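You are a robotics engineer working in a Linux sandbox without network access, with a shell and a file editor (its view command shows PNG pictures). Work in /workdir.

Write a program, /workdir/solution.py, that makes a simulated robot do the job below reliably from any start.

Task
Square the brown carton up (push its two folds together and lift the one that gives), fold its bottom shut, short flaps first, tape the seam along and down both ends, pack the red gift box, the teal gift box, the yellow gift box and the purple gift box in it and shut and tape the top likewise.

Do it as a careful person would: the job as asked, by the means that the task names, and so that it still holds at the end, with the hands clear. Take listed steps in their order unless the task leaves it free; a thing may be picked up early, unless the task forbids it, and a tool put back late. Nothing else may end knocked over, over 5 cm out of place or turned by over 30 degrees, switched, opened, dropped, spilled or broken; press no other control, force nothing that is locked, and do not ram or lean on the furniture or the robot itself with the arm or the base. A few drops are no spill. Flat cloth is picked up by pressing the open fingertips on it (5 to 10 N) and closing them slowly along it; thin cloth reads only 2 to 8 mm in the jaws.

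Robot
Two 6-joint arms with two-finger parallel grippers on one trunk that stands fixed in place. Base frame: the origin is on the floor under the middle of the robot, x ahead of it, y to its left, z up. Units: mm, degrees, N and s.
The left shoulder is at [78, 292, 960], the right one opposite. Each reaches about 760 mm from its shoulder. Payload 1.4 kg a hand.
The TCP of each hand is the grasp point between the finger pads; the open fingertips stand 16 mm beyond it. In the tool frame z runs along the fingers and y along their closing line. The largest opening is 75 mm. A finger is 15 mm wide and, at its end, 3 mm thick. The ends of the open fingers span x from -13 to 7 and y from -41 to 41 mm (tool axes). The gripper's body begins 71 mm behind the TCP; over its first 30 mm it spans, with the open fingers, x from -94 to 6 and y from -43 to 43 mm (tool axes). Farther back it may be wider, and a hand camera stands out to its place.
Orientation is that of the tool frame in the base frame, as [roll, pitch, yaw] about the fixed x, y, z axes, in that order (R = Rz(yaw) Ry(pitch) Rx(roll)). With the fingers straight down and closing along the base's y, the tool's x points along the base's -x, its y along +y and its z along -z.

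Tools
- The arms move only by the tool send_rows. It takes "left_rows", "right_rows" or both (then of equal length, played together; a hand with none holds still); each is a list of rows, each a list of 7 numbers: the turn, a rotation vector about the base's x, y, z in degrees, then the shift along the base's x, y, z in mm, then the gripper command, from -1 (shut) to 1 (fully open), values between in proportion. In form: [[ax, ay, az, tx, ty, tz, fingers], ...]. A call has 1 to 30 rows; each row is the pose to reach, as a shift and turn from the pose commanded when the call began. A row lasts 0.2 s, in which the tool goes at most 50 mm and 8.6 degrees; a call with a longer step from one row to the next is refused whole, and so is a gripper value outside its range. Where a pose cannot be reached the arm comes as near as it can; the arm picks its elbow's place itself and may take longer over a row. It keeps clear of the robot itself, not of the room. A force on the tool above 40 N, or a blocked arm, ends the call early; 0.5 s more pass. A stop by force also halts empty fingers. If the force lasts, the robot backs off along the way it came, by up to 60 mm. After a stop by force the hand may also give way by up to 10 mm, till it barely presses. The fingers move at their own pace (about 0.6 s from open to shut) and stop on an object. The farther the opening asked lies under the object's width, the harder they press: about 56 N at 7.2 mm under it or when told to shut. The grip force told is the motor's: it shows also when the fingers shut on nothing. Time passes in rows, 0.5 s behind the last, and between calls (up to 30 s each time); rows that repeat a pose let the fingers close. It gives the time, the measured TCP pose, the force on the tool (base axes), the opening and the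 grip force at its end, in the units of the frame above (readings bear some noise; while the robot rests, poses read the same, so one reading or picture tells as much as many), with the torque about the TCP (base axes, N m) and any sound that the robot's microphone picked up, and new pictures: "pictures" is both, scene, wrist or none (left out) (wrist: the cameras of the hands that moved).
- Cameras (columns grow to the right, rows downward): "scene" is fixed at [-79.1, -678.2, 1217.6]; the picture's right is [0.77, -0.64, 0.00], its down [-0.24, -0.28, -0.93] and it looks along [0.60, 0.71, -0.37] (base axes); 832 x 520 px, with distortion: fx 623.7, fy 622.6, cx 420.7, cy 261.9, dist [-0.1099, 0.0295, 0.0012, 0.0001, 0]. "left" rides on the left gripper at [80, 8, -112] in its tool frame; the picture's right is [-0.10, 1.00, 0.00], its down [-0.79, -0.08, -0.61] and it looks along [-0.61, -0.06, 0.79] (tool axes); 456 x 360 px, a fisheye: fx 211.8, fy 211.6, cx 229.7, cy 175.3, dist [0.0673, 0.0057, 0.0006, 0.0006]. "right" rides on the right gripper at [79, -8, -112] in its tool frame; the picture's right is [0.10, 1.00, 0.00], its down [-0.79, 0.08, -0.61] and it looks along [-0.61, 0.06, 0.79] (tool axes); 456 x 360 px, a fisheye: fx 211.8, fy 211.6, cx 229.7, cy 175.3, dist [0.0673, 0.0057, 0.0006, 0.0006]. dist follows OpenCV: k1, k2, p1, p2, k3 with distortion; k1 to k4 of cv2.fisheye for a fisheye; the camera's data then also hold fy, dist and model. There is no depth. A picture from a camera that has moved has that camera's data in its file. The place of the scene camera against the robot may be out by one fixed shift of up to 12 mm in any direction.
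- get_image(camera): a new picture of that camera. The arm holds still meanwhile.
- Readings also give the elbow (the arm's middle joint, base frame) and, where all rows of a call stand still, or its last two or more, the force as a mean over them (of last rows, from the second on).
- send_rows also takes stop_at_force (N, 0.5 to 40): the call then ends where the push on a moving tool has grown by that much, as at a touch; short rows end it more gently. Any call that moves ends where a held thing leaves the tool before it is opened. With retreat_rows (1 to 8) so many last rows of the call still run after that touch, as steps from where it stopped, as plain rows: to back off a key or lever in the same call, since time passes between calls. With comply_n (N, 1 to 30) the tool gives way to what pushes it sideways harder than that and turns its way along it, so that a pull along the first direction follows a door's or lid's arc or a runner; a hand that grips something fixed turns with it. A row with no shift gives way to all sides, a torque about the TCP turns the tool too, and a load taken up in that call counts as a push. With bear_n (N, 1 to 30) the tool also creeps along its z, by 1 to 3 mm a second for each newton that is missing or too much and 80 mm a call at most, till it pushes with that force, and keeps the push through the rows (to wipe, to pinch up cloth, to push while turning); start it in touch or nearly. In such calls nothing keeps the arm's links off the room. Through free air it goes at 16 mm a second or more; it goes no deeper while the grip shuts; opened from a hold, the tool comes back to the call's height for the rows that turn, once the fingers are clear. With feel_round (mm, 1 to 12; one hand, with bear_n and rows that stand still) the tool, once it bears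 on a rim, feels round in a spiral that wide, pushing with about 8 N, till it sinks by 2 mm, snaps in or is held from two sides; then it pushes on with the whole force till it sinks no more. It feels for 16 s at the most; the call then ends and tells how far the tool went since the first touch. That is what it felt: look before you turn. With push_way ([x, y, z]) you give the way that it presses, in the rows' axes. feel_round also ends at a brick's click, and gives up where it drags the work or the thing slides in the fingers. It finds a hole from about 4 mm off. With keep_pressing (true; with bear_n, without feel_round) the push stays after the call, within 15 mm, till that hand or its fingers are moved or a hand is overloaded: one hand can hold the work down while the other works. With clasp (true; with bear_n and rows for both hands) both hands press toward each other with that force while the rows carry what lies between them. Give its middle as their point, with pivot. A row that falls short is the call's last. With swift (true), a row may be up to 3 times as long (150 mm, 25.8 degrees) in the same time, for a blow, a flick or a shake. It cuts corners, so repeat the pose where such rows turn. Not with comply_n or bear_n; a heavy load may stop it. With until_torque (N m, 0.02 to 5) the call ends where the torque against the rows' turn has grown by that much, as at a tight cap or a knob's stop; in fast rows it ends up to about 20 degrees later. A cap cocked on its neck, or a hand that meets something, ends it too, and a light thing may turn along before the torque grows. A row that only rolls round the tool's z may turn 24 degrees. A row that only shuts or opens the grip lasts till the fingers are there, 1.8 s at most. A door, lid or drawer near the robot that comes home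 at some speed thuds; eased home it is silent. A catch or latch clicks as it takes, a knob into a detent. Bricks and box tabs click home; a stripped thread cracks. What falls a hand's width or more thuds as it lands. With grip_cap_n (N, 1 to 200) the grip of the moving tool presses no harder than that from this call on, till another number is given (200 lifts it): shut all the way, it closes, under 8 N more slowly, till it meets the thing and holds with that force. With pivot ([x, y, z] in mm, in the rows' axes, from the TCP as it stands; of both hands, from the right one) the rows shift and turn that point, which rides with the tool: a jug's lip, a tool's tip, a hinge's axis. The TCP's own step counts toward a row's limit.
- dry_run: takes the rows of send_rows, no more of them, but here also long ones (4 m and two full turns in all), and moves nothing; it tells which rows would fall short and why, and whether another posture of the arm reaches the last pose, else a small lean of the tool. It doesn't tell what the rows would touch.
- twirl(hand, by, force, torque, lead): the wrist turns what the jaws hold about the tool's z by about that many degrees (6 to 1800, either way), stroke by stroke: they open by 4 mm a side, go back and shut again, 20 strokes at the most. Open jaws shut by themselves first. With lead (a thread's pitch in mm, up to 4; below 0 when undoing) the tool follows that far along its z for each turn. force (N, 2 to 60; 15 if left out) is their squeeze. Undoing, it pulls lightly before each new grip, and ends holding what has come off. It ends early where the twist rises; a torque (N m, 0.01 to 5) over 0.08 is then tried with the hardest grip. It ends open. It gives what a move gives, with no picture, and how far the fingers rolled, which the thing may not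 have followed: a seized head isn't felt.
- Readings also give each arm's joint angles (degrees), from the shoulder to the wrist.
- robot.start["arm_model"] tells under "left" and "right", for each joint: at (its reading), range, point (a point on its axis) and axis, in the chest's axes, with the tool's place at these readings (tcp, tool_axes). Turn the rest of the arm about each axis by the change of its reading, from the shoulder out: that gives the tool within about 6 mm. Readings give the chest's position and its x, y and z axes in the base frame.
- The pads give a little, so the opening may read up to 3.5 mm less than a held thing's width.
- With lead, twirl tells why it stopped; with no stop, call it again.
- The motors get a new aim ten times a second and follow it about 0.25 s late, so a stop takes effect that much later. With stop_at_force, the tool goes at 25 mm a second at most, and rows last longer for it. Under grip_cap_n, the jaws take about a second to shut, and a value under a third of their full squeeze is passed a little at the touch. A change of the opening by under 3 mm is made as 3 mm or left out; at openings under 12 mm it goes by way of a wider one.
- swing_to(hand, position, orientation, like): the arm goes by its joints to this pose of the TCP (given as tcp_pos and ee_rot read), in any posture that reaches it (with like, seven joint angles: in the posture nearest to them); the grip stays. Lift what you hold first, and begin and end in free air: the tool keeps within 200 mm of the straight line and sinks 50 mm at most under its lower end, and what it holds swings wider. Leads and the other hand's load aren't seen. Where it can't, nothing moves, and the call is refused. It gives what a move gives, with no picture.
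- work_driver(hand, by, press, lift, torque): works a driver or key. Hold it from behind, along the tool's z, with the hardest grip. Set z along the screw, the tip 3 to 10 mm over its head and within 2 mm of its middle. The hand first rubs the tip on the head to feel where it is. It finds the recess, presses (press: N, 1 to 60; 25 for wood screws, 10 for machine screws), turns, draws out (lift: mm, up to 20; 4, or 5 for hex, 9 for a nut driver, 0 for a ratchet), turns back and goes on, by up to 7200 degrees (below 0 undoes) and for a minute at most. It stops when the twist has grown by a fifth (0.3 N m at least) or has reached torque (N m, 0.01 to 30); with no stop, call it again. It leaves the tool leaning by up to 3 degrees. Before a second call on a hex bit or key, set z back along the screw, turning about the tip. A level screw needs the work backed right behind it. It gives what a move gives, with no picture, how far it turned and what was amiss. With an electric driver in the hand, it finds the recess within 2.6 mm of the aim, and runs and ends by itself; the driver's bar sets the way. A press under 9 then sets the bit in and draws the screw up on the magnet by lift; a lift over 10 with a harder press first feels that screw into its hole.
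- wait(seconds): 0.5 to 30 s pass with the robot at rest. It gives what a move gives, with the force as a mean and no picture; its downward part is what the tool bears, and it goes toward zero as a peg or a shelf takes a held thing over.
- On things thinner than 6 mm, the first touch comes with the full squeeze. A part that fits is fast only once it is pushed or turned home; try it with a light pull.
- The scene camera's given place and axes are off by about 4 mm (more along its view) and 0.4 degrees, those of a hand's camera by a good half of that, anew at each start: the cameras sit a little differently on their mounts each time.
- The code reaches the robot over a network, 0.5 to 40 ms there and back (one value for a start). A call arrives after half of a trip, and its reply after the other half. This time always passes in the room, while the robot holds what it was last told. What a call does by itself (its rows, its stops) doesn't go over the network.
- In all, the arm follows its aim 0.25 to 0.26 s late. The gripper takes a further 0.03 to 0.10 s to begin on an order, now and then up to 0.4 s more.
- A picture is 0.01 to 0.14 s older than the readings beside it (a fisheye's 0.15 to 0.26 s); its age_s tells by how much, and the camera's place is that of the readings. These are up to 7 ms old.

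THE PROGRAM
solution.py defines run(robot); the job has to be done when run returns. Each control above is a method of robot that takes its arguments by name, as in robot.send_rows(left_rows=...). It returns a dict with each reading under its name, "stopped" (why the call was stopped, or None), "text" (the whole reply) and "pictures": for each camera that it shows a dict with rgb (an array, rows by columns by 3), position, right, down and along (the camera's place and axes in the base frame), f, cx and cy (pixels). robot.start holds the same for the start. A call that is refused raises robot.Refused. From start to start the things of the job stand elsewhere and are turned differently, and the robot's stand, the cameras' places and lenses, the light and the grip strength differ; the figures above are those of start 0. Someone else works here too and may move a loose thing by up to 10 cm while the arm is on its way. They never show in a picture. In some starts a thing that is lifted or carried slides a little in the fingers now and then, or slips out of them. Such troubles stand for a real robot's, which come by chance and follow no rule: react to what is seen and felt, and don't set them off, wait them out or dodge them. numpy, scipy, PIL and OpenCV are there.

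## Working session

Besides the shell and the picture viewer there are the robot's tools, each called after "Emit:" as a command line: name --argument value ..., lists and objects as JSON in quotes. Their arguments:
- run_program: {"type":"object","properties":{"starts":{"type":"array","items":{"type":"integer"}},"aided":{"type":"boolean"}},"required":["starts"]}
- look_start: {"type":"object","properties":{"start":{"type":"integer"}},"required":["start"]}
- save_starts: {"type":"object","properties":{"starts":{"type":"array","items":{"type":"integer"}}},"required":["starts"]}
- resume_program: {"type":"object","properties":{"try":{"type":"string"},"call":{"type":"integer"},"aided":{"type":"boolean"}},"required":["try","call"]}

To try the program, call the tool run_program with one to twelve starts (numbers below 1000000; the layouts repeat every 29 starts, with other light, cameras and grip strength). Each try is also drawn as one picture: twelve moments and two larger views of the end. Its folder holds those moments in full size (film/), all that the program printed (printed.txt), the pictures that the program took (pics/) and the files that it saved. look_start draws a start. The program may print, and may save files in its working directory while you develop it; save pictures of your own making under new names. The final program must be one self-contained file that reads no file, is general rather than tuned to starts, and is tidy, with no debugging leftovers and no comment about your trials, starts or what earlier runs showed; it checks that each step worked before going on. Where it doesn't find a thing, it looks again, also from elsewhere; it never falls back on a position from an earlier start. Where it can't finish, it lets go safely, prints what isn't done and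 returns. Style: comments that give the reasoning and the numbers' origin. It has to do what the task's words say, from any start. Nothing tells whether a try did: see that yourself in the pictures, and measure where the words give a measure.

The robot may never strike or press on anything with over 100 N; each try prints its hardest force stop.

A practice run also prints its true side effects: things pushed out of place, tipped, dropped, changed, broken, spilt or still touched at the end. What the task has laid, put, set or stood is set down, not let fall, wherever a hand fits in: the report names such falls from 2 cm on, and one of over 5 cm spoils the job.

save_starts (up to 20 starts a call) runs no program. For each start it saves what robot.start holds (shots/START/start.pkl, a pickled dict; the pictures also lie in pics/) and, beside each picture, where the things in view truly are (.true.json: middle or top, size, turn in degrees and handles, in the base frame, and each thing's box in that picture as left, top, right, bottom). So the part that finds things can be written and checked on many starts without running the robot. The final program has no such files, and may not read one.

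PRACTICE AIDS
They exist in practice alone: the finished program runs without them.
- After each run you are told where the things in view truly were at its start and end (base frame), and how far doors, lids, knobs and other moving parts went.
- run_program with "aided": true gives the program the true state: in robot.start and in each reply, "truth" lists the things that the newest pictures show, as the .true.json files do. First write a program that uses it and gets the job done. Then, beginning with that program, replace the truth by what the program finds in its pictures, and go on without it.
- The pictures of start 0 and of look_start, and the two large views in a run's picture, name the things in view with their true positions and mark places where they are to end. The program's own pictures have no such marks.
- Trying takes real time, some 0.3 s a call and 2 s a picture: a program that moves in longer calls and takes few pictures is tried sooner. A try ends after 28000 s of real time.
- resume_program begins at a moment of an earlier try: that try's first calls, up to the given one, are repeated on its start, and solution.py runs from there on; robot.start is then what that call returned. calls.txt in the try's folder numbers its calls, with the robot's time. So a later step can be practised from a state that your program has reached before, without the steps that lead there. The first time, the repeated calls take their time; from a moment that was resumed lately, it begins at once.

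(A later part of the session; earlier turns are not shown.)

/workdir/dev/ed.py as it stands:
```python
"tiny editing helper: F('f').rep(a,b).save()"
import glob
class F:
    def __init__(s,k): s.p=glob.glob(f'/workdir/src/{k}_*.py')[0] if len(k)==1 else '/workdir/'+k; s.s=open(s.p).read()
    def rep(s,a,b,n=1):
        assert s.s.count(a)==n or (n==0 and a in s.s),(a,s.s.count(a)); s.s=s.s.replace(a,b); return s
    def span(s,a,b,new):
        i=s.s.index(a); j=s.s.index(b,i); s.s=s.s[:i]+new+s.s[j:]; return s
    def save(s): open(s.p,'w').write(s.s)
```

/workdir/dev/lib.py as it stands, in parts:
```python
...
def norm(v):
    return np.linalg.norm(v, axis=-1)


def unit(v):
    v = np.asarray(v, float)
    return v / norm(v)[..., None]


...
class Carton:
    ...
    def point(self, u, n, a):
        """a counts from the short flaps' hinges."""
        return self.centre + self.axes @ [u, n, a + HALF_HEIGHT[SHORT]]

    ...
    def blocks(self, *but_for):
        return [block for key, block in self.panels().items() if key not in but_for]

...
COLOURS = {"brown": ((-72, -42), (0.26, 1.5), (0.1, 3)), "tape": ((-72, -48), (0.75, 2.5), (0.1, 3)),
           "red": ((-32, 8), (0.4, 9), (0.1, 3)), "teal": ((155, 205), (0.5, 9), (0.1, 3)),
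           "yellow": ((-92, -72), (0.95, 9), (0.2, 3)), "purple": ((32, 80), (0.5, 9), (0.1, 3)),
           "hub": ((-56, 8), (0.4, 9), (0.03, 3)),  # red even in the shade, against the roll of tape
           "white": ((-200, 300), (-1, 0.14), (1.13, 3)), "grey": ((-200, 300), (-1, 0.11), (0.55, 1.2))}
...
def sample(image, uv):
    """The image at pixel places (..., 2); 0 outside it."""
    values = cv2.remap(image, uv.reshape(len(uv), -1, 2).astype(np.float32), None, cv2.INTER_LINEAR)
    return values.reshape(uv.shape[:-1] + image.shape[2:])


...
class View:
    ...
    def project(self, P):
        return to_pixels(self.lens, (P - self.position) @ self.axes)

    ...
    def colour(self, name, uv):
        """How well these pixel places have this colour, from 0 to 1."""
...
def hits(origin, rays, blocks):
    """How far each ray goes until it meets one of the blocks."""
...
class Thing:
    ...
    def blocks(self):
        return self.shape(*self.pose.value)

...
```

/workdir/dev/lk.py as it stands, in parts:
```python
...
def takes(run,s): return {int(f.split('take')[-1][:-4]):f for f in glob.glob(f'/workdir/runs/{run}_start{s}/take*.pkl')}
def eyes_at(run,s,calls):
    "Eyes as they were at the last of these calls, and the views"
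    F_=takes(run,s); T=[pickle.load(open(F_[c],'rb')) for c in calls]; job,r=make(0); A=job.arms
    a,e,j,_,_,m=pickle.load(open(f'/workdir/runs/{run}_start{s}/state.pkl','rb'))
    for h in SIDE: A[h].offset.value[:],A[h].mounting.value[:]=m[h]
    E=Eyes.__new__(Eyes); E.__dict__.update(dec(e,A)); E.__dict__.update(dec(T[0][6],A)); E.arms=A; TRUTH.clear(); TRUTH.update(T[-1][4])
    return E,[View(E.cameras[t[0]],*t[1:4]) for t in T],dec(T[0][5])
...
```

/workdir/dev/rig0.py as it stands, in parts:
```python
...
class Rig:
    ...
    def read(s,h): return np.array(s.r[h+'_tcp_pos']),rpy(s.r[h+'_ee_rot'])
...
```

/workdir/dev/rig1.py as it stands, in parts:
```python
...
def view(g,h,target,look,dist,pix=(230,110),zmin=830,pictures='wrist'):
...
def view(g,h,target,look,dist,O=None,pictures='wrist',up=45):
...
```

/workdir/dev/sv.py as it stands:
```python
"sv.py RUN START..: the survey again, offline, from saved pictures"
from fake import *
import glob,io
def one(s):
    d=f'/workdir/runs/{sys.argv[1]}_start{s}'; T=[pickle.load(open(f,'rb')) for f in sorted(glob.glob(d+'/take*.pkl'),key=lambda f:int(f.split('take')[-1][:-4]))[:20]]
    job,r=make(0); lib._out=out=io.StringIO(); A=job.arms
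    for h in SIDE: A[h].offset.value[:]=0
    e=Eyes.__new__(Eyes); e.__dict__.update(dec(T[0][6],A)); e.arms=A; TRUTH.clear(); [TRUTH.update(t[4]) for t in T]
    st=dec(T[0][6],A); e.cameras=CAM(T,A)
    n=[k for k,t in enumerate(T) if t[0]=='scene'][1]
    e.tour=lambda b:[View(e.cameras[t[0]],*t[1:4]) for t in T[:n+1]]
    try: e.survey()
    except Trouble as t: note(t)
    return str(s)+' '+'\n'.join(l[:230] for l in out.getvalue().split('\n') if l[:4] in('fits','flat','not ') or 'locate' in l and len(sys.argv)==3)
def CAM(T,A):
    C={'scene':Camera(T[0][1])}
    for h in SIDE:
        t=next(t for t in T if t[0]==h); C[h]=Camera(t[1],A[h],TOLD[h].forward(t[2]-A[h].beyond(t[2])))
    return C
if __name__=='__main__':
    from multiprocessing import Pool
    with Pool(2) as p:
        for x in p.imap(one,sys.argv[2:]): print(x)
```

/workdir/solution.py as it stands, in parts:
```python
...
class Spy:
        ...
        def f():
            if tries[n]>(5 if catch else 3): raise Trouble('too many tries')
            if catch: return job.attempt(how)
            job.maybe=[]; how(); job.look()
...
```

```bash
cd /workdir; sed -n 80,150p src/d_vision.py; sed -n 295,328p src/e_eyes.py; sed -n 180,225p src/f_steps.py; sed -n 940,1095p src/f_steps.py
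```

```text
        self.mask(balls)
        self.balance()

    def aim(self):
        camera, stray, error = self.camera, self.stray.value, self.camera.error.value
        p, R = camera.arm.forward(self.joints + camera.arm.offset.value) if camera.arm else (ZERO, np.eye(3))
        self.tcp, R = p + stray[3:], turn(stray[:3]) @ R
        self.position, self.axes = self.tcp + R @ (camera.position + error[3:]), R @ camera.axes @ turn(error[:3])

    def slopes(self, guess):
        """The camera's turn (radians) and shift per unit of each of the guess's numbers."""
        position, axes, rows = self.position, self.axes, []
        for step in 0.1 * np.eye(len(guess.value)):
            guess.value += step
            self.aim()
            guess.value -= step
            rows.append(np.r_[np.radians(rotvec(self.axes @ axes.T)), self.position - position] / 0.1)
        self.aim()
        return np.array(rows)

    def project(self, P):
        return to_pixels(self.lens, (P - self.position) @ self.axes)

    def mask(self, balls):
        """Marks as usable what the robot doesn't hide."""
        rays, offsets = self.camera.rays, (balls[:, :3] - self.position) @ self.axes
        apart = norm(offsets) > balls[:, 3] + 12  # all but the camera's own
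        offsets, radii = offsets[apart], balls[apart, 3]
        hidden = (rays @ unit(offsets).T > np.sqrt(1 - (radii / norm(offsets)) ** 2)).any(-1) | (rays[..., 2] < cosd(60))
        free = cv2.erode((~hidden).astype(np.float32), np.ones((3, 3)))
        self.usable = cv2.resize(free, self.lens["rgb"].shape[1::-1])

    def balance(self):
        """Takes out the colour cast, which a camera's first picture of the table shows."""
        image = cv2.GaussianBlur(self.lens["rgb"].astype(np.float32), (0, 0), 0.7)
        if self.camera.table is None:
            uv = self.project(TABLE_SPOTS)
            seen = sample(image, uv)
            pale = (sample(self.usable, uv) > 0.5) & (np.ptp(seen, axis=1) < 0.3 * seen.mean(1)) & (seen.mean(1) > 60)
            self.camera.table = np.median(seen[pale] if pale.sum() > 30 else image.reshape(-1, 3), 0)
        self.image = image / self.camera.table
        red, green, blue = np.log(np.moveaxis(self.image, -1, 0) + 0.05)
        self.hue = wrap(np.degrees(np.arctan2(blue - green, red - green)) - 60) + 60
        self.chroma, self.brightness = np.hypot(red - green, blue - green), self.image.mean(-1)
        self.glare = np.clip((image.max(-1) - 242) / 10, 0, 1)  # overexposure pales a colour and shifts its hue

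    def colour(self, name, uv):
        """How well these pixel places have this colour, from 0 to 1."""
        if name not in self.colours:
            (first, last), (palest, deepest), brightness = COLOURS[name]
            self.colours[name] = np.uint8(255 * within(self.hue, first - 25 * self.glare, last + 10 * self.glare, 6)
                                          * within(self.chroma, palest * (1 - 0.7 * self.glare), deepest, 0.08)
                                          * within(self.brightness, *brightness, 0.08))
        return sample(self.colours[name], uv) / np.float32(255)

    def contrast(self, name, inside, outside):
        """By how much the points inside have this colour more than those outside, summed over the last axis."""
        a, b = self.project(inside), self.project(outside)
        return ((self.colour(name, a) - self.colour(name, b)) * sample(self.usable, a) * sample(self.usable, b)).sum(-1)


def hits(origin, rays, blocks):
    """How far each ray goes until it meets one of the blocks."""
    nearest = np.full(len(rays), np.inf)
    for block in blocks:
        start, step = (origin - block.centre) @ block.axes, 1 / (rays @ block.axes + 1e-12)
        middle, half = -start * step, block.half * np.abs(step)
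        enter, leave = (middle - half).max(1), (middle + half).min(1)
        nearest = np.minimum(nearest, np.where((enter < leave) & (leave > 0), enter, np.inf))
    return nearest

        note('in hand', gun.pose.value, round(100 * gun.fit), gun.seen)  # DEV
        draw(f'hand{CALL[0]}.png', 1, 1.5)  # DEV
        return slid(*gun.pose.value) if gun.found() and gun.fit > 0.6 else None

    def band_offset(self, origin, axes, box):
        """How far along its axis the held gun's roller is from where it is thought to be.

        The last sight, along the seam, shows the band of tape that runs from the roller to the roll."""
        def shape(offset, skew):
            turned = axes @ about(1, skew)
            return [Block(origin + axes[:, 2] * offset - turned[:, 0] * 70, turned, (130, 16, 48))]

        band = Thing(shape, "tape", (0, 0), (10, 3))
        refine(self.views, [band], [band.pose], box.blocks(), (12, 8, 4, 3))
        note('band', band.pose.value, round(100 * band.fit), band.seen)  # DEV
        return band.pose.value[0] * (band.seen > 10)

    def in_carton(self, name, spots, box):
        """The share of these spots that the right hand's camera has a clear view of, and the share that show the gift's colour."""
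        view = self.take("right")
        uv, rays = view.project(spots), spots - view.position
        clear = sample(view.usable, uv) * (hits(view.position, unit(rays), box.blocks()) > norm(rays))
        note('inside', name, 100 * clear.mean(), {g: round(100 * (clear * view.colour(g, uv)).mean(), 1) for g in GIFTS})  # DEV
        return clear.mean(), (clear * view.colour(name, uv)).mean()

    def seam_is_bare(self, box):
        """Whether the last look shows most of the seam without tape, which is twice as far from grey as the card beside it."""
        spots = np.array([[box.point(u, n, 6) for n in (-10, 10, -50, 50)] for u in range(-96, 97, 32)])
        best = np.zeros(len(spots))
        for view in self.views:
            chroma, usable = (sample(image, view.project(spots)) for image in (view.chroma, view.usable))
            best = np.maximum(best, chroma[:, :2].sum(1) / (chroma[:, 2:].sum(1) + 1e-6) * (usable.min(1) > 0.9))
        note('tape', best)  # DEV
        return ((0 < best) & (best < 1.15)).sum() > 4
            arms.go({"right": over + [self.gun(-ON_WALL - 10, a, self.far_lean()) for a in (ON_TOP + 10, -50)]})
            self.cut()
        self.tied = False
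        arms.rise([box.hull(FLAP + 8) for box in (self.box, *self.maybe)])  # the flaps may stand anyhow
        for h, (name, place, grip) in list(self.carried.items()):
            self.put_gun() if name == "gun" else self.set_down(h, place, grip)

    def give_up(self):
        """Leaves the gun where it lay and the hands clear, as far as that can be done."""
        for step in self.let_go, self.let_go, self.return_gun, partial(self.travel, **PARK):
            try:
                step()
            except Trouble as trouble:
                print("Trouble:", trouble)

    # -------- getting about

    def around(self):
        return ROOM + self.eyes.blocks()

    def travel(self, pace=42, **goals):
        self.arms.travel(goals, self.around() + (self.box.blocks() if self.box.upright else [self.box.hull()]), pace)

    def approach(self, pace=42, **goals):
        """Travel to the carton, and make sure from there that it is where the hands expect it."""
        self.travel(pace, **goals)
        self.eyes.sight(list(goals), self.box)

    def look(self):
        """With both hands out of the way, see where the carton has got to."""
        for name in self.eyes.missing.intersection(GIFTS):
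            self.look_inside(name)
        self.travel(**PARK)
        self.box = self.eyes.look([self.box, *self.maybe])
        if self.laid and min(self.box.flaps) > 75 and not self.eyes.seam_is_bare(self.box):
            self.strips += 1
        self.laid = False

    def spot(self, length, width, yaw, wish, room=12, overhang=15):
        """The free place nearest to `wish` for a footprint of this size."""
        x, y = np.meshgrid(np.arange(330, 640, 5.0), np.arange(-330, 20, 5.0))
        centres = np.c_[x.ravel(), y.ravel(), np.full(x.size, TABLE + 4)]
        k = np.linspace(-0.5, 0.5, 9)
        rim = np.array([(a * length, b * width, 0) for a in k for b in k if max(abs(a), abs(b)) == 0.5]) @ yawed(yaw).T
        points = centres[:, None] + rim
        free = floor_room(points, self.eyes.blocks())
            f = ease(t / turned)
            spin = yawed(f * (yaw - box.yaw))
            U = spin @ box.U
            edge = between(box.centre + half * box.N - tall * Z, goal.centre + tall * goal.A - half * Z, f)
            axes = turn(-U * t) @ spin @ box.axes
            centre = edge + axes @ [0, -half, tall] + Z * np.interp(t, (0, 15, turned - 8, turned + 12, 90), (0, 8, 12, 0, -3))
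            return centre + axes @ [0, -40, 13], turn(-U * min(t, turned)) @ spin, box.but(centre=centre, U=U, A=axes[:, 2])

        self.maybe = [box, goal, Carton.standing(*goal.centre[:2], yaw, sealed=True)]
        self.clasp(state, (0, 28, turned, 90))
        self.box = goal

    # -------- packing

    def beside(self, name):
        """Everything but this gift."""
        return ROOM + self.eyes.blocks(name) + self.box.blocks()

    def look_inside(self, name):
        """A gift that is missed may have fallen into the carton. Its top would fill 9 % of the view into it."""
        box, eyes = self.box, self.eyes
        over, lens, past_fingers = box.point(0, 0, 245), eyes.cameras["right"].position, unit(np.array([-0.25, 0, 1]))
        R, _ = self.arms["right"].choose([Stop(over, blocks=self.around() + [box.hull(FLAP)])],
                                         lambda G: angle(G @ past_fingers, -Z) ** 2 / 100, point=lens, opening=75, want=24)
        self.travel(right=Way(over, R, 75, point=lens), left=ASIDE["left"])
        spots = np.array([box.point(u, n, -15) for u, n in product(range(-105, 106, 6), range(-69, 70, 6))])
        if eyes.in_carton(name, spots, box)[1] > 0.015:
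            self.filled[name] = SLOTS[len(self.filled)]
            eyes.missing.remove(name)
            del eyes.places[name]

    def pick(self, h, name, grip):
        arms, eyes = self.arms, self.eyes
        self.travel(**{h: on_gift(gift_pose(eyes.places[name], 70), grip, 75), OTHER[h]: ASIDE[OTHER[h]]})
        arms.settle({h: on_gift(gift_pose(eyes.close_look(h, name, self.box), 42), grip)})
        gift = eyes.close_look(h, name, self.box)
        arms.settle({h: on_gift(gift_pose(gift), grip)}, pace=12)
        arms.grip({h: on_gift(gift_pose(gift), grip)}, *ON_GIFT)
        arms.held[h] = Held(arms.width(h), np.c_[(GIFT_BALLS[:, :3] - GIFT_GRIP * Z) @ grip, GIFT_BALLS[:, 3]])
        self.carried[h] = name, eyes.places.pop(name), grip
        arms.go({h: [on_gift(gift_pose(gift, up), grip) for up in (12, OVER_GIFTS)]})

    def release(self, h, way, opening):
        """Aimed a little low, the gift is sure to stand when the jaws open."""
        arms = self.arms
        arms.go({h: way._replace(at=way.at - 3 * Z)}, pace=5)
        arms.held[h] = NOTHING
        del self.carried[h]
        arms.go({h: arms.way[h]._replace(opening=opening)}, dwell=3)

    def set_down(self, h, goal, grip):
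        arms, name = self.arms, self.carried[h][0]
        self.travel(pace=30, **{h: on_gift(gift_pose(goal, OVER_GIFTS), grip)})
        arms.go({h: on_gift(gift_pose(goal, 18), grip)}, learn=0.85)
        self.release(h, on_gift(gift_pose(goal), grip), 75)
        self.eyes.places[name] = goal
        arms.go({h: on_gift(gift_pose(goal, 60), grip)})

    def hand_over(self, name, hands, leans):
        """The best way for one of these hands to stand a gift where the right hand can take it at one of the leans.

        Returns (cost, hand, the gift's place, its new place, grip)."""
        arms, eyes, gift, blocks = self.arms, self.eyes, self.eyes.places[name], self.beside(name)
        x, y = (v.ravel() for v in np.meshgrid(np.arange(eyes.edge + 36, 620, 14.0), np.arange(-380, 220, 14.0)))
        feet, board = np.c_[x, y, np.full_like(x, TABLE)], eyes.boards["gift"]
        on_board = np.abs((feet - board.centre) @ board.axes)[:, :2].max(1) < board.half[0] - 30
        feet[on_board, 2] = ON_BOARD
        room = clearance(dots(feet + 5 * Z)[:, None], [b for b in eyes.blocks(name) if b is not board] + [self.box.hull()])
        feet = feet[(room > 52) & (on_board | (clearance(dots(feet + 5 * Z)[:, None], [board]) > 44))]
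        turns = lambda lean: yawed(np.arange(0, 360, 15)) @ DOWN @ about(1, -lean)

        def costs(h, lean):
            """For each foot and each turn of the hand."""
            (q, low), (_, high) = (arms[h].inverse(feet[:, None] + (GIFT_GRIP + up) * Z, turns(lean)) for up in (0, OVER_GIFTS))
            cost = shortfall(np.minimum(low, high), 14) / 4
            near = cost < 40
            cost[near] += shortfall(clearance(arms[h].body(q[near], 75)[:, TIPS:], blocks), 14) / 4
            return cost + 1000 * ~near

        # The gift is square, so the second hand may take it a quarter turn or more from the first.
        then = np.tile(np.min([costs("right", lean) for lean in leans], 0).reshape(-1, 4, 6).min(1), 4)
        then += norm(feet - gift.foot)[:, None] / 100
        options = [(np.inf,)]
        # A gift on its side is taken aslant by one of its ends, and comes upright as the hand leans the other way.
        for h, end in product(hands, (0, 180) if gift.tipped else (0,)):
            start = gift._replace(yaw=gift.yaw + end)
            poses = [gift_pose(start, up) for up in (0, OVER_GIFTS)]
            grips = gift_grips(arms[h], poses, blocks, leans=ASLANT if gift.tipped else LEANS[::2])
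            for lean, k in zip(*np.unique(grips.variant, return_index=True)):
                if grips.cost[k] < 60:
                    total = grips.cost[k] + costs(h, lean) + then
                    i, j = np.unravel_index(total.argmin(), total.shape)
                    options.append((total[i, j], h, start, Place(feet[i], heading(turns(lean)[j] @ grips.R[k][0])), grips.R[k]))
        best = min(options, key=lambda o: o[0])
        note('transfer', *best[:2], *[g.foot for g in best[3:4]], *[angle(g[:, 2], -Z) for g in best[4:]])  # DEV
        return best

    def pack(self, name):
        """Only the right hand reaches into the carton. A gift that it can't take as it must hold it there is first stood elsewhere."""
        arms, gift, slot = self.arms, self.eyes.places[name], SLOTS[len(self.filled)]
        path = slot_path(self.box, slot)
        packed = [Block(self.box.point(u, n, -54), self.box.axes, GIFT) for u, n, _ in self.filled.values()]
        into = gift_grips(arms["right"], path, self.beside(name) + packed, 66)
        pick = gift_grips(arms["right"], [gift_pose(gift, up) for up in (0, OVER_GIFTS)], self.beside(name))
        total = into.cost[:, None] - into.cost[0] + pick.cost + 1e6 * (gift.tipped + (into.variant[:, None] != pick.variant))
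        i, j = np.unravel_index(total.argmin(), total.shape)
        note('pack', name, into.cost[0], into.variant[0], total[i, j], into.variant[i], into.room[i], pick.room[j])  # DEV
        if total[i, j] > 12:
            cost, *move = self.hand_over(name, SIDE, into.variant[:1])
            if min(cost, total[i, j]) > 35:  # then the left hand brings it just into the right hand's reach
                cost, *move = min((cost, *move), self.hand_over(name, ["left"], (24, 36, 48)), key=lambda o: o[0])
            if min(cost, total[i, j]) > 90:
                raise Trouble(f"the {name} gift box can't be brought to the carton")
            if cost + 12 < total[i, j]:
                h, self.eyes.places[name], goal, grip = move
                self.pick(h, name, grip)
                return self.set_down(h, goal, grip)
        grip = into.R[i]
        self.pick("right", name, pick.R[j])
        ways = [on_gift(pose, grip) for pose in path]
        self.approach(pace=30, right=ways[0])
        arms.settle({"right": ways[0]})
        self.eyes.peek("right")  # DEV
        arms.go({"right": ways[1:3]}, learn=0.85)
        arms.go({"right": ways[3]}, pace=10, learn=0.6)
        self.eyes.peek("right")  # DEV
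        arms.go({"right": ways[4]._replace(at=ways[4].at + 6 * Z)}, pace=10, learn=0.6)
        self.release("right", ways[4], 66)
        self.filled[name] = slot
        arms.go({"right": [ways[3], ways[1]]})
        self.eyes.peek("right")  # DEV
        top = path[4][0] + np.array([(u, n, GIFT[2]) for u, n in product(range(-24, 25, 6), repeat=2)]) @ self.box.axes.T
        clear, coloured = self.eyes.in_carton(name, top, self.box)
        if clear > 0.5 and coloured < 0.05 * clear:
            del self.filled[name]
            self.eyes.places[name] = Place(np.array([*self.box.centre[:2], TABLE]), 0)
            self.eyes.missing.add(name)


def run(robot):
    job, tries = Job(robot), Counter()
    try:
        job.box = job.eyes.survey()
        while steps := job.to_do():
            what, how = steps[0]
            tries[what] += 1
            if tries[what] > TRIES:
                raise Trouble(f"{TRIES} tries to {what} have failed")
            print(what)
            job.attempt(how)
        print("Done.")
    except Exception as trouble:  # whatever it is, the hands must not be left pressing or holding
        print("Giving up:", trouble)
        if job.box:
            job.give_up()
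        print("Not done:", "; ".join(what for what, _ in job.to_do()) if job.box else "the whole job")
```

```bash
cd /workdir/dev; cat > t47.py <<'EOF'
from lk import *
import re, lib
CAND={'y':((-92,-72),(0.95,9),(0.2,3)),'a':((-92,-77),(1.5,9),(0.2,3)),'b':((-92,-78),(1.7,9),(0.2,3)),'c':((-92,-76),(1.6,9),(0.2,3)),'d':((-92,-78),(1.3,9),(0.2,3))}
lib.COLOURS.update(CAND)
def one(d):
  run,s=d.split('/')[-1].split('_start'); L=open(d+'/say.txt').read().split('\n'); tk=takes(run,s); out=[]
  for i,l in enumerate(L):
    if l.startswith(('inside teal','inside purple','inside yellow')):
        c=max(int(x.split()[0]) for x in L[:i] if re.match(r'\d+ \d+s',x)); c=min(k for k in tk if k>c)
        E,(v,),box=eyes_at(run,s,[c])
        def at(spots):
            uv,rays=v.project(spots),spots-v.position
            cl=sample(v.usable,uv)*(hits(v.position,unit(rays),box.blocks())>norm(rays))
            return cl,[cl*v.colour(k,uv) for k in CAND]
        whole=np.array([box.point(u,n,-15) for u,n in product(range(-105,106,6),range(-69,70,6))])
        if 'teal' in l:
            cl,ys=at(whole); out.append('wall '+' '.join(f'{100*y.mean():4.1f}' for y in ys))
        else:
            cl,ys=at(np.array([box.point(-75+u,-38+n,-15) for u,n in product(range(-24,25,6),repeat=2)]))
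            out.append(l.split()[1][0]+f' cl{cl.mean():.2f} '+' '.join(f'{y.mean()/(cl.mean()+1e-6):4.2f}' for y in ys))
  return f'{s} '+' | '.join(out)
from multiprocessing import Pool
with Pool(2) as p:
    for s in p.imap(one,sorted(glob.glob('/workdir/runs/099_*')+glob.glob('/workdir/runs/10[01]_*')+glob.glob('/workdir/runs/103_start30[013467]'))): print(s,flush=True)
EOF
time python3 t47.py
```

```text
206 wall  5.5  0.0  0.0  0.0  0.0 | y cl0.22 0.99 0.64 0.53 0.60 0.74 | p cl0.22 0.89 0.61 0.45 0.48 0.64
207 
214 wall  2.0  0.0  0.0  0.0  0.0 | y cl0.33 1.00 1.00 0.99 1.00 1.00 | p cl0.33 1.00 1.00 0.98 1.00 1.00
215 wall  1.3  0.0  0.0  0.0  0.0 | y cl0.44 1.00 0.99 0.98 0.98 1.00 | p cl0.33 1.00 0.93 0.89 0.90 0.97
218 wall  6.0  0.1  0.0  0.0  0.1 | y cl0.33 0.98 0.96 0.90 0.93 0.95 | p cl0.44 0.91 0.90 0.86 0.89 0.89
224 wall  6.5  0.0  0.0  0.0  0.0 | y cl0.44 1.00 0.98 0.92 0.95 0.98 | p cl0.44 1.00 0.99 0.90 0.96 0.99
225 wall  6.2  0.0  0.0  0.0  0.0 | y cl0.44 0.90 0.88 0.76 0.86 0.87 | p cl0.44 0.95 0.94 0.87 0.93 0.93
226 wall  6.5  0.0  0.0  0.0  0.1 | y cl0.33 0.99 0.98 0.92 0.97 0.98 | p cl0.00 0.00 0.00 0.00 0.00 0.00
227 wall  7.8  0.0  0.0  0.0  0.0 | y cl0.44 1.00 0.96 0.94 0.95 0.96 | p cl0.22 0.98 0.88 0.80 0.83 0.91
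228 
229 wall  0.5  0.0  0.0  0.0  0.0 | y cl0.44 0.79 0.52 0.49 0.50 0.58 | p cl0.33 0.95 0.73 0.67 0.67 0.77
231 wall  4.1  0.0  0.0  0.0  0.0 | y cl0.44 1.00 0.95 0.88 0.93 0.98 | p cl0.00 0.00 0.00 0.00 0.00 0.00 | p cl0.44 1.00 0.95 0.87 0.94 0.99
178 wall  3.1  0.0  0.0  0.0  0.0 | y cl0.22 0.71 0.56 0.51 0.53 0.56 | p cl0.11 1.00 1.00 0.93 0.95 0.99
206 wall  5.7  0.0  0.0  0.0  0.0 | y cl0.22 0.99 0.71 0.46 0.56 0.73 | p cl0.22 1.00 0.93 0.64 0.81 0.92
207 wall 13.1  0.5  0.0  0.2  0.5 | y cl0.33 0.70 0.67 0.62 0.67 0.67 | p cl0.22 1.00 1.00 0.97 0.99 1.00
224 wall  6.3  0.0  0.0  0.0  0.0 | y cl0.44 1.00 1.00 0.97 1.00 1.00 | p cl0.44 0.99 0.97 0.90 0.96 0.96
227 wall  3.9  0.0  0.0  0.0  0.0 | y cl0.33 1.00 1.00 0.99 1.00 1.00 | p cl0.33 1.00 1.00 0.97 1.00 0.99
228 wall  3.7  0.0  0.0  0.0  0.0 | y cl0.44 0.89 0.83 0.69 0.74 0.84 | p cl0.44 0.89 0.84 0.71 0.75 0.86
232 wall  1.6  0.0  0.0  0.0  0.0 | y cl0.11 0.05 0.00 0.00 0.00 0.01 | p cl0.11 0.82 0.37 0.08 0.30 0.45
233 wall  5.7  0.0  0.0  0.0  0.0 | y cl0.00 0.00 0.00 0.00 0.00 0.00 | p cl0.44 0.98 0.95 0.85 0.92 0.94
238 wall  3.0  0.0  0.0  0.0  0.0 | y cl0.22 1.00 0.80 0.54 0.65 0.86 | p cl0.11 0.99 0.29 0.02 0.08 0.68
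249 wall  5.0  0.0  0.0  0.0  0.0 | y cl0.22 1.00 0.98 0.86 0.97 0.95 | p cl0.22 0.99 0.96 0.92 0.96 0.95
250 wall  0.8  0.0  0.0  0.0  0.0 | y cl0.44 1.00 0.99 0.94 0.97 0.99 | p cl0.44 1.00 0.97 0.94 0.96 0.97
259 wall  4.2  0.0  0.0  0.0  0.0 | y cl0.44 0.75 0.72 0.70 0.71 0.74 | p cl0.44 0.75 0.75 0.72 0.75 0.75
263 wall  1.0  0.0  0.0  0.0  0.0 | y cl0.44 0.94 0.91 0.89 0.89 0.92 | p cl0.22 1.00 1.00 0.89 0.96 0.98
266 wall  3.4  0.0  0.0  0.0  0.0 | y cl0.44 0.99 0.93 0.89 0.89 0.96 | p cl0.44 0.99 0.92 0.89 0.90 0.96
268 wall  3.2  0.0  0.0  0.0  0.0 | y cl0.44 0.97 0.90 0.86 0.90 0.91 | p cl0.44 1.00 0.86 0.79 0.83 0.90
269 wall  3.9  0.0  0.0  0.0  0.0 | y cl0.44 0.92 0.90 0.87 0.89 0.91 | p cl0.44 0.98 0.95 0.91 0.95 0.96
270 wall  2.9  0.0  0.0  0.0  0.0 | y cl0.22 0.92 0.81 0.68 0.76 0.80 | p cl0.22 1.00 0.97 0.93 0.95 0.98
271 wall  2.8  0.0  0.0  0.0  0.0 | y cl0.56 1.00 0.97 0.93 0.95 0.98 | p cl0.44 1.00 0.98 0.93 0.96 0.99
274 wall  5.6  0.0  0.0  0.0  0.0 | y cl0.44 1.00 0.97 0.89 0.92 0.96 | p cl0.44 1.00 0.99 0.97 0.99 0.99
275 wall  3.0  0.0  0.0  0.0  0.0 | y cl0.56 1.00 1.00 1.00 1.00 1.00 | p cl0.44 0.98 0.84 0.74 0.80 0.88
277 wall  2.7  0.0  0.0  0.0  0.0 | y cl0.44 0.98 0.80 0.76 0.78 0.85 | p cl0.44 1.00 0.84 0.67 0.78 0.87
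279 wall  6.4  0.1  0.0  0.0  0.1 | y cl0.44 1.00 0.99 0.89 0.93 0.99 | p cl0.33 1.00 1.00 1.00 1.00 1.00
280 wall  5.6  0.0  0.0  0.0  0.0 | y cl0.44 0.98 0.83 0.69 0.73 0.87 | p cl0.44 1.00 0.91 0.70 0.79 0.93
284 wall  4.0  0.0  0.0  0.0  0.0 | y cl0.44 0.98 0.87 0.75 0.79 0.89 | p cl0.00 0.00 0.00 0.00 0.00 0.00
300 wall  5.3  0.0  0.0  0.0  0.0 | y cl0.44 0.71 0.66 0.62 0.64 0.66 | p cl0.44 0.78 0.70 0.64 0.66 0.71
301 wall  3.2  0.0  0.0  0.0  0.0 | y cl0.44 0.99 0.93 0.87 0.90 0.96 | p cl0.44 1.00 0.97 0.91 0.94 0.99
303 wall  5.4  0.0  0.0  0.0  0.0 | y cl0.44 1.00 0.98 0.96 0.98 0.99 | p cl0.44 1.00 1.00 0.97 1.00 0.99
304 wall  3.2  0.0  0.0  0.0  0.0 | y cl0.33 1.00 0.99 0.94 0.97 0.99 | p cl0.33 1.00 1.00 0.98 0.99 1.00
306 wall  2.2  0.0  0.0  0.0  0.0 | y cl0.44 1.00 1.00 0.98 1.00 1.00 | p cl0.44 0.98 0.90 0.79 0.86 0.93
307 wall  8.4  0.1  0.0  0.1  0.1 | y cl0.22 0.97 0.59 0.33 0.46 0.73 | p cl0.33 0.99 0.78 0.68 0.76 0.84
real	0m1.834s
user	0m2.907s
sys	0m0.234s
```

```bash
cd /workdir/dev; cat > e_tmp.py <<'EOF'
from ed import F
F('d').rep('''           "hub": ((-56, 8)''','''           "deep yellow": ((-92, -78), (1.3, 9), (0.2, 3)),  # what the carton's shaded inner walls never reach
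           "hub": ((-56, 8)''').save()
F('e').rep('''        return clear.mean(), (clear * view.colour(name, uv)).mean()''','''        return clear.mean(), (clear * view.colour("deep yellow" if name == "yellow" else name, uv)).mean()''').save()
F('f').rep('''Its top would fill 9 % of the view into it."""''','''Its top would fill 9 % of the view into it; a third of that counts."""''').rep('''box)[1] > 0.015:''','''box)[1] > 0.03:''').save()
EOF
python3 e_tmp.py; cat build.py; cat exp.py | head -80
```

```text
"build.py [final|dev] : concatenates src/*.py (and dev/harness.py + dev/exp.py) into solution.py"
import sys,glob,re
mode=sys.argv[1] if len(sys.argv)>1 else 'dev'
src='\n\n'.join(open(f).read() for f in sorted(glob.glob('/workdir/src/[a-z]_*.py')))
if mode=='final':
    src='\n'.join(l for l in src.split('\n') if not l.rstrip().endswith('# DEV'))
    open('/workdir/solution.py','w').write(src)
else:
    open('/workdir/dev/lib.py','w').write("import os\nos.environ['OMP_NUM_THREADS']=os.environ['OPENBLAS_NUM_THREADS']='1'\n"+src+'\n\n'+open('/workdir/dev/harness.py').read())
    open('/workdir/solution.py','w').write(open('/workdir/dev/lib.py').read()+'\n\n'+open('/workdir/dev/exp.py').read())
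# rehearsal of the recovery: the program itself opens the fingers on the way
START=int(os.getcwd().split('start')[-1]) if 'start' in os.getcwd() else 0
RNG=np.random.default_rng(START+7); DROPS={'gun':0,'gift':3}; COUNT={}
_play=Arms.play
def play(s,tracks,**k):
    job=JOB[0]; names=[f.function for f in __import__('inspect').stack(0)]
    for h in list(COUNT):
        if h not in job.carried: del COUNT[h]
    for h,(name,_,_) in (job.carried.items() if job and 'let_go' not in names else ()):
        kind='gun' if name=='gun' else 'gift'
        if h not in COUNT: COUNT[h]=[0,RNG.integers(4,40),RNG.random()<.5]
        if h in tracks and DROPS[kind] and COUNT[h][2] and not job.tied:
            n=len(tracks[h])
            if 0<=COUNT[h][1]<n and 'release' not in names and 'leave_gun' not in names:
                r=COUNT[h][1]; DROPS[kind]-=1; COUNT[h][2]=False
                T={g:t[np.minimum(np.arange(r+4),len(t)-1)].copy() for g,t in tracks.items()}; T[h][r:,6]=min(s.held[h].width+16,75)
                p,R=s[h].forward(T[h][r,:6]+s[h].offset.value); note('DROP',name,h,'row',r,names[1:4],I(p+R@s.held[h].centre),'tilt',round(angle(R[:,2],-Z)))
                _play(s,T); T={g:np.tile(t[-1],(5,1)) for g,t in T.items()}; T[h][:,6]=0
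                try: _play(s,T)
                finally: s.regain()
                raise Trouble('not dropped?')
            COUNT[h][1]-=n
    return _play(s,tracks,**k)
Arms.play=play
def run(robot):
    job=begin(robot); PEEK[0]=True; SAVE[0]=True; tries=Counter(); looked=set()
    try:
        if job.box is None: job.box=job.eyes.survey()
        while steps:=job.to_do():
            what,how=steps[0]; tries[what]+=1
            if tries[what]>TRIES: raise Trouble('too many tries')
            note('==',what); job.attempt(how)
            if what.startswith(('pack','stand it on its bottom')) and len(job.filled) in (0,2,4) and len(job.filled) not in looked:
                looked.add(len(job.filled)); note('PROBE',*job.filled); real=Eyes.in_carton
                Eyes.in_carton=lambda *a:(real(*a)[0],0)
                job.look_inside('red'); Eyes.in_carton=real; job.eyes.peek('right'); job.travel(**PARK)
            keep(job,what)
        note('DONE')
    except Trouble as t: note('GIVE UP',t); job.eyes.peek('scene','right','left')
```

```bash
cd /workdir; python3 dev/build.py; cd dev; cat > t48.py <<'EOF'
from lk import *
for c in (339,439,598):
    E,(v,),box=eyes_at('105',314,[c])
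    spots=np.array([box.point(u,n,-15) for u,n in product(range(-105,106,6),range(-69,70,6))])
    uv,rays=v.project(spots),spots-v.position
    cl=sample(v.usable,uv)*(hits(v.position,unit(rays),box.blocks())>norm(rays))
    print(c,round(cl.mean(),2),{k:round(100*float((cl*v.colour(k,uv)).mean()),1) for k in ('red','teal','purple','yellow','deep yellow')})
EOF
python3 t48.py
```

```text
339 0.98 {'red': 0.0, 'teal': 0.0, 'purple': 0.0, 'yellow': 6.8, 'deep yellow': 0.0}
439 0.98 {'red': 9.8, 'teal': 9.3, 'purple': 0.0, 'yellow': 7.1, 'deep yellow': 0.0}
598 0.98 {'red': 10.2, 'teal': 9.3, 'purple': 9.4, 'yellow': 3.9, 'deep yellow': 0.0}
```

Emit:
resume_program --try "104_start316" --call 319 --aided true

```text
start 316: the program ran to its end; ended at 1572 s after 589 calls; force stops 0; side effects: gift yellow was dropped, not set down; yellow gift box was let fall 21 cm into its place; picture: runs/106_start316/film.png
truly, at the start (base frame, mm): brown carton middle [471.0, -68.0, 742.0], turned -69.0 degrees; red gift box middle [433.0, 142.0, 786.0], turned 12.0 degrees; brown carton inside top [430.0, -84.0, 818.0], turned -69.0 degrees; teal gift box middle [532.0, 158.0, 786.0], turned 5.0 degrees; yellow gift box middle [418.0, 241.0, 786.0], turned 7.0 degrees; purple gift box middle [516.0, 257.0, 786.0], turned 14.0 degrees; brown carton left bottom flap middle [379.0, -66.0, 748.0], turned to 0.0 degrees (shut 90.0, open 0.0); brown carton front bottom flap middle [388.0, -100.0, 742.0], turned to 0.1 degrees (shut 90.0, open 0.0); gift board middle [475.0, 200.0, 744.0], turned 9.0 degrees; brown carton left wall middle [458.0, -35.0, 748.0], turned to 2.0 degrees (shut 90.0, open 0.0); brown carton back bottom flap middle [443.0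, -240.0, 751.0], turned to 0.0 degrees (shut 90.0, open 0.0); brown carton right bottom flap middle [460.0, -271.0, 744.0], turned to -0.0 degrees (shut 90.0, open 0.0); brown carton left top flap middle [537.0, -4.0, 748.0], turned to 0.0 degrees (shut 90.0, open 0.0); brown carton back wall middle [526.0, -207.0, 751.0], turned to 178.0 degrees (shut 90.0, open 0.0); brown carton front top flap middle [554.0, -35.0, 742.0], turned to 0.1 degrees (shut 90.0, open 0.0); brown carton right wall middle [539.0, -240.0, 744.0], turned to 2.0 degrees (shut 90.0, open 0.0)
truly, at the end (base frame, mm): brown carton middle [539.0, -115.0, 792.0], turned -55.0 degrees; brown carton left top flap middle [435.0, -99.0, 839.0], turned to 90.0 degrees (shut 90.0, open 0.0); brown carton back top flap middle [445.0, -182.0, 843.0], turned to 90.2 degrees (shut 90.0, open 0.0); brown carton left wall middle [412.0, -68.0, 792.0], turned to 89.2 degrees (shut 90.0, open 0.0); brown carton back wall middle [414.0, -204.0, 792.0], turned to 90.8 degrees (shut 90.0, open 0.0); brown carton front top flap middle [508.0, -137.0, 843.0], turned to 90.3 degrees (shut 90.0, open 0.0); brown carton right top flap middle [518.0, -220.0, 838.0], turned to 91.3 degrees (shut 90.0, open 0.0); brown carton back bottom flap middle [445.0, -182.0, 742.0], turned to 90.0 degrees (shut 90.0, open 0.0); gift board middle [475.0, 200.0, 744.0], turned 9.0 degrees; brown carton right wall middle [540.0, -251.0, 792.0], turned to 89.2 degrees (shut 90.0, open 0.0)
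truly, parts that move: brown carton left bottom flap turns from 90 (shut) to 0 (open) degrees: 0 at the start, 0 to 151.9 on the way, 89.7 at the end; brown carton front bottom flap turns from 90 (shut) to 0 (open) degrees: 0.1 at the start, -0.4 to 90.4 on the way, 90 at the end; brown carton left wall turns from 90 (shut) to 0 (open) degrees: 2 at the start, 2 to 135 on the way, 89.2 at the end; brown carton back bottom flap turns from 90 (shut) to 0 (open) degrees: 0 at the start, -12 to 90.5 on the way, 90 at the end; brown carton right bottom flap turns from 90 (shut) to 0 (open) degrees: -0 at the start, -0.8 to 153.8 on the way, 89.8 at the end; brown carton left top flap turns from 90 (shut) to 0 (open) degrees: 0 at the start, 0 to 101.7 on the way, 90 at the end; brown carton back wall turns from 90 (shut) to 0 (open) degrees: 178 at the start, 45 to 178 on the way, 90.8 at the end; brown carton front top flap turns from 90 (shut) to 0 (open) degrees: 0.1 at the start, -10.7 to 90.3 on the way, 90.3 at the end
Trouble: not where it was: red
Trouble: a thing has slipped out of the fingers
Trouble: a thing has slipped out of the fingers
Trouble: not where it was: purple
Trouble: a thing has slipped out of the fingers
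```

```bash
cd /workdir; grep -n "==\|DROP\|inside\|Trouble\|PROBE\|DONE\|GIVE" runs/106_start316/say.txt | cut -c1-200; cat runs/106_start316/printed.txt | tail -20
```

```text
1:== stand it on its bottom
37:PROBE
41:inside red 96.3 {'red': np.float32(0.0), 'teal': np.float32(0.0), 'yellow': np.float32(6.8), 'purple': np.float32(0.0)}
46:=== KEPT stand it on its bottom at call 344
47:== pack the red gift box
78:=== KEPT pack the red gift box at call 362
79:== pack the red gift box
94:inside red 97.2 {'red': np.float32(0.0), 'teal': np.float32(0.0), 'yellow': np.float32(4.9), 'purple': np.float32(0.0)}
143:=== KEPT pack the red gift box at call 412
144:== pack the red gift box
172:inside red 69.1 {'red': np.float32(63.5), 'teal': np.float32(0.0), 'yellow': np.float32(0.0), 'purple': np.float32(0.0)}
184:=== KEPT pack the red gift box at call 441
185:== pack the teal gift box
217:=== KEPT pack the teal gift box at call 461
218:== pack the teal gift box
245:inside teal 100.0 {'red': np.float32(3.2), 'teal': np.float32(88.6), 'yellow': np.float32(0.0), 'purple': np.float32(0.0)}
255:PROBE red teal
259:inside red 96.6 {'red': np.float32(9.0), 'teal': np.float32(9.4), 'yellow': np.float32(3.4), 'purple': np.float32(0.0)}
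264:=== KEPT pack the teal gift box at call 493
265:== pack the yellow gift box
296:=== KEPT pack the yellow gift box at call 513
297:== pack the yellow gift box
312:DROP yellow right row 17 [travel travel approach] (417,-121,1028) tilt 19
326:inside yellow 96.7 {'red': np.float32(8.9), 'teal': np.float32(9.4), 'yellow': np.float32(10.8), 'purple': np.float32(0.0)}
336:=== KEPT pack the yellow gift box at call 541
337:== pack the purple gift box
351:DROP purple left row 18 [travel travel set_down] (373,132,907) tilt 0
365:inside purple 97.0 {'red': np.float32(8.2), 'teal': np.float32(9.4), 'yellow': np.float32(15.8), 'purple': np.float32(0.0)}
415:=== KEPT pack the purple gift box at call 600
416:== pack the purple gift box
434:inside purple 96.3 {'red': np.float32(8.1), 'teal': np.float32(9.6), 'yellow': np.float32(13.4), 'purple': np.float32(0.0)}
482:=== KEPT pack the purple gift box at call 652
483:== pack the purple gift box
497:DROP purple left row 11 [travel travel set_down] (316,123,901) tilt 0
511:inside purple 96.6 {'red': np.float32(8.5), 'teal': np.float32(9.5), 'yellow': np.float32(12.6), 'purple': np.float32(0.0)}
557:=== KEPT pack the purple gift box at call 711
558:== pack the purple gift box
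586:=== KEPT pack the purple gift box at call 729
587:== pack the purple gift box
615:inside purple 44.4 {'red': np.float32(0.0), 'teal': np.float32(0.0), 'yellow': np.float32(0.0), 'purple': np.float32(31.3)}
623:PROBE red teal yellow purple
627:inside red 97.1 {'red': np.float32(9.2), 'teal': np.float32(9.7), 'yellow': np.float32(10.2), 'purple': np.float32(9.9)}
632:=== KEPT pack the purple gift box at call 762
633:== fold the top's short flaps
708:=== KEPT fold the top's short flaps at call 805
709:== fold the top's near flap
741:=== KEPT fold the top's near flap at call 825
742:== tape the top
836:=== KEPT tape the top at call 890
837:== put the tape gun back
862:=== KEPT put the tape gun back at call 908
863:DONE
Trouble: not where it was: red
Trouble: a thing has slipped out of the fingers
Trouble: a thing has slipped out of the fingers
Trouble: not where it was: purple
Trouble: a thing has slipped out of the fingers
```

View /workdir/runs/106_start316/film.png

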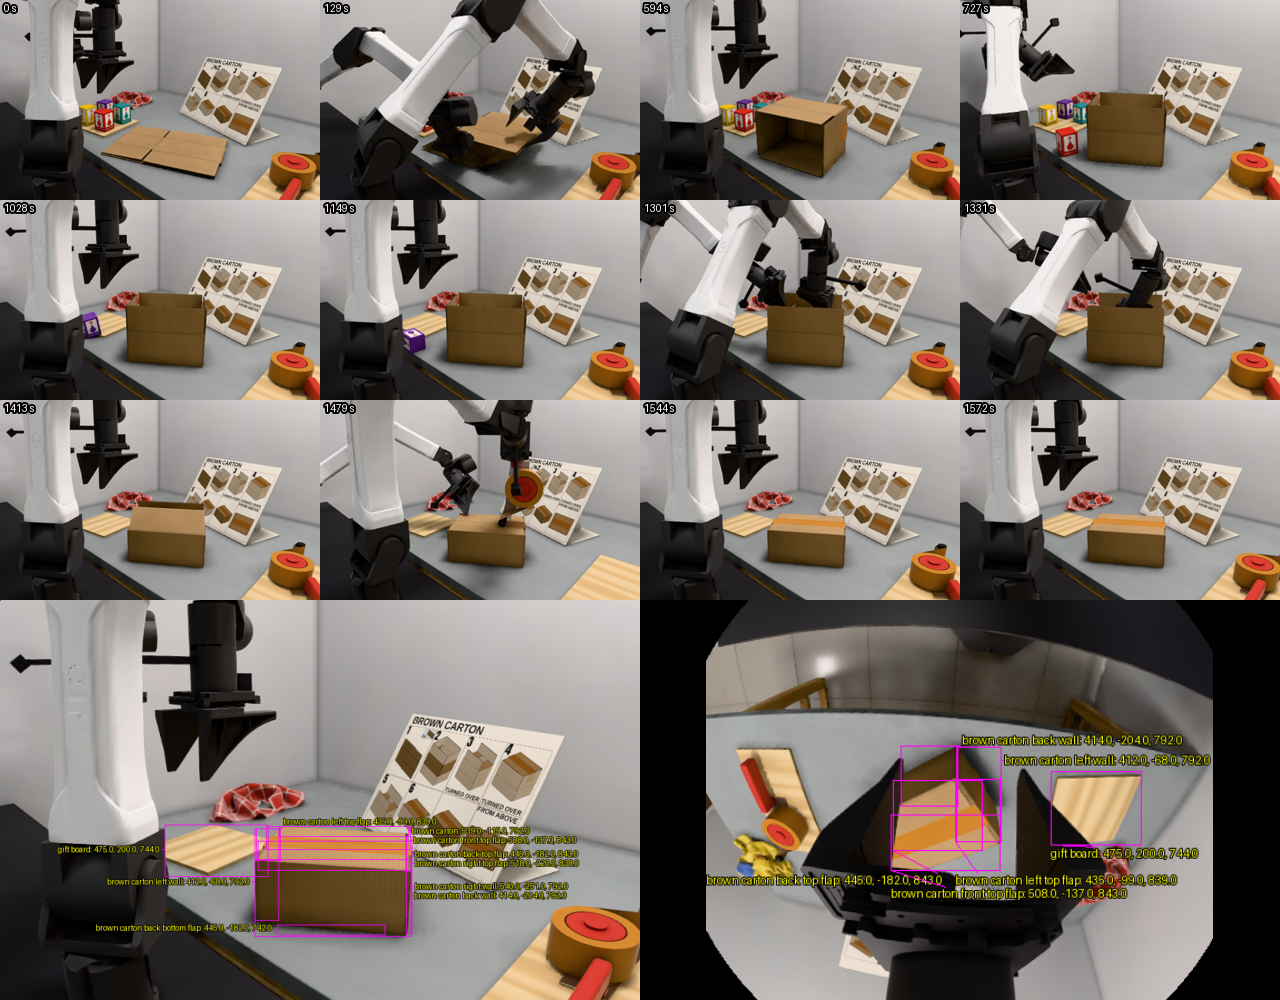

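```bash
cd /workdir; python3 dev/build.py final; python3 -m py_compile solution.py && echo ok; grep -n "DEV\|note(\|peek\|draw(\|TRUTH\|truth\|open(" solution.py; awk 'length>140' solution.py | wc -l; wc solution.py; python3 -m pyflakes solution.py 2>&1 | head; cp -r src dev/src_v11; cp solution.py dev/final_v2.py; python3 - <<'EOF'
import ast,builtins,symtable
src=open('/workdir/solution.py').read()
t=symtable.symtable(src,'s','exec'); top={s.get_name() for s in t.get_symbols() if s.is_assigned() or s.is_imported() or s.is_namespace()}
used=set()
def walk(x):
    for s in x.get_symbols():
        if s.is_global() and s.is_referenced() or x is t and s.is_referenced(): used.add(s.get_name())
    for c in x.get_children(): walk(c)
walk(t)
print('undefined',[u for u in used if u not in top and not hasattr(builtins,u)]); print('unused',[u for u in top if u not in used])
tree=ast.parse(src); attrs={n.attr for n in ast.walk(tree) if isinstance(n,ast.Attribute)}
print('unused methods',[f.name for c in tree.body if isinstance(c,ast.ClassDef) for f in c.body if isinstance(f,ast.FunctionDef) and f.name not in attrs and not f.name.startswith('__')])
EOF
```

```text
ok
0
  2468  18047 135192 solution.py
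python3.13: No module named pyflakes
undefined []
unused ['run']
unused methods ['push']
```

```bash
cd /workdir; grep -n "push\b" solution.py | head -20
```

```text
213:# start, the blocks to keep clear of there (all of the hand, and all but its fingers), and its push.
271:        """How far the joints have to aim ahead for a tool point to push with this force."""
383:    The joints are springs, so a push is made by aiming each joint beyond its place by torque over
440:    def push(self, h):
1973:        A push on the flap would slide the light carton: so the hand bends the crease by turning,
2147:        return [self.gun(u, a, lean + more, -pull * U - push * Z)
2148:                for u, a, more, pull, push in ((-105, ON_TOP, 10, 1, 5), (-ON_WALL, ON_TOP - 6, 13, 1, 2.5), (-ON_WALL - 10, -10, 7, 0, 1))]
2187:        # The tape sticks from 2 N on, and the joints' friction may take 4 N. The left hand bears part of that push.
2208:        stops = [Stop(self.box.point(*PRESS_AT, a), blocks=self.around(), near=[self.box.hull()], force=-push * Z)
2209:                 for a, push in ((6, 13), (45, 0))]  # MAX_LAG leaves 13 N of the 15 that are asked for
2241:        for out, a, tilt, push in ((3, -50, 36, 4), (8, -50, 24, 3), (8, -62, 24, 3), (14, -66, 12, 2)):
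2242:            arms.go({"right": gun(-ON_WALL - out, a, tilt, push * self.box.U)}, pace=9)
2281:        def ways(t, out=3, push=4.5, up=0):
2283:            return {h: Way(axle + s * carton.U * (113.5 + out) + up * Z, T @ chosen[h], 0, -s * carton.U * push) for h, s in SIDE.items()}
2287:        arms.go(ways(first, push=1), pace=5, learn=0.5, free={h: self.box.U for h in SIDE})
2292:        arms.go(together([ways(last, push=0), ways(last, 30, 0)]), pace=8)
```

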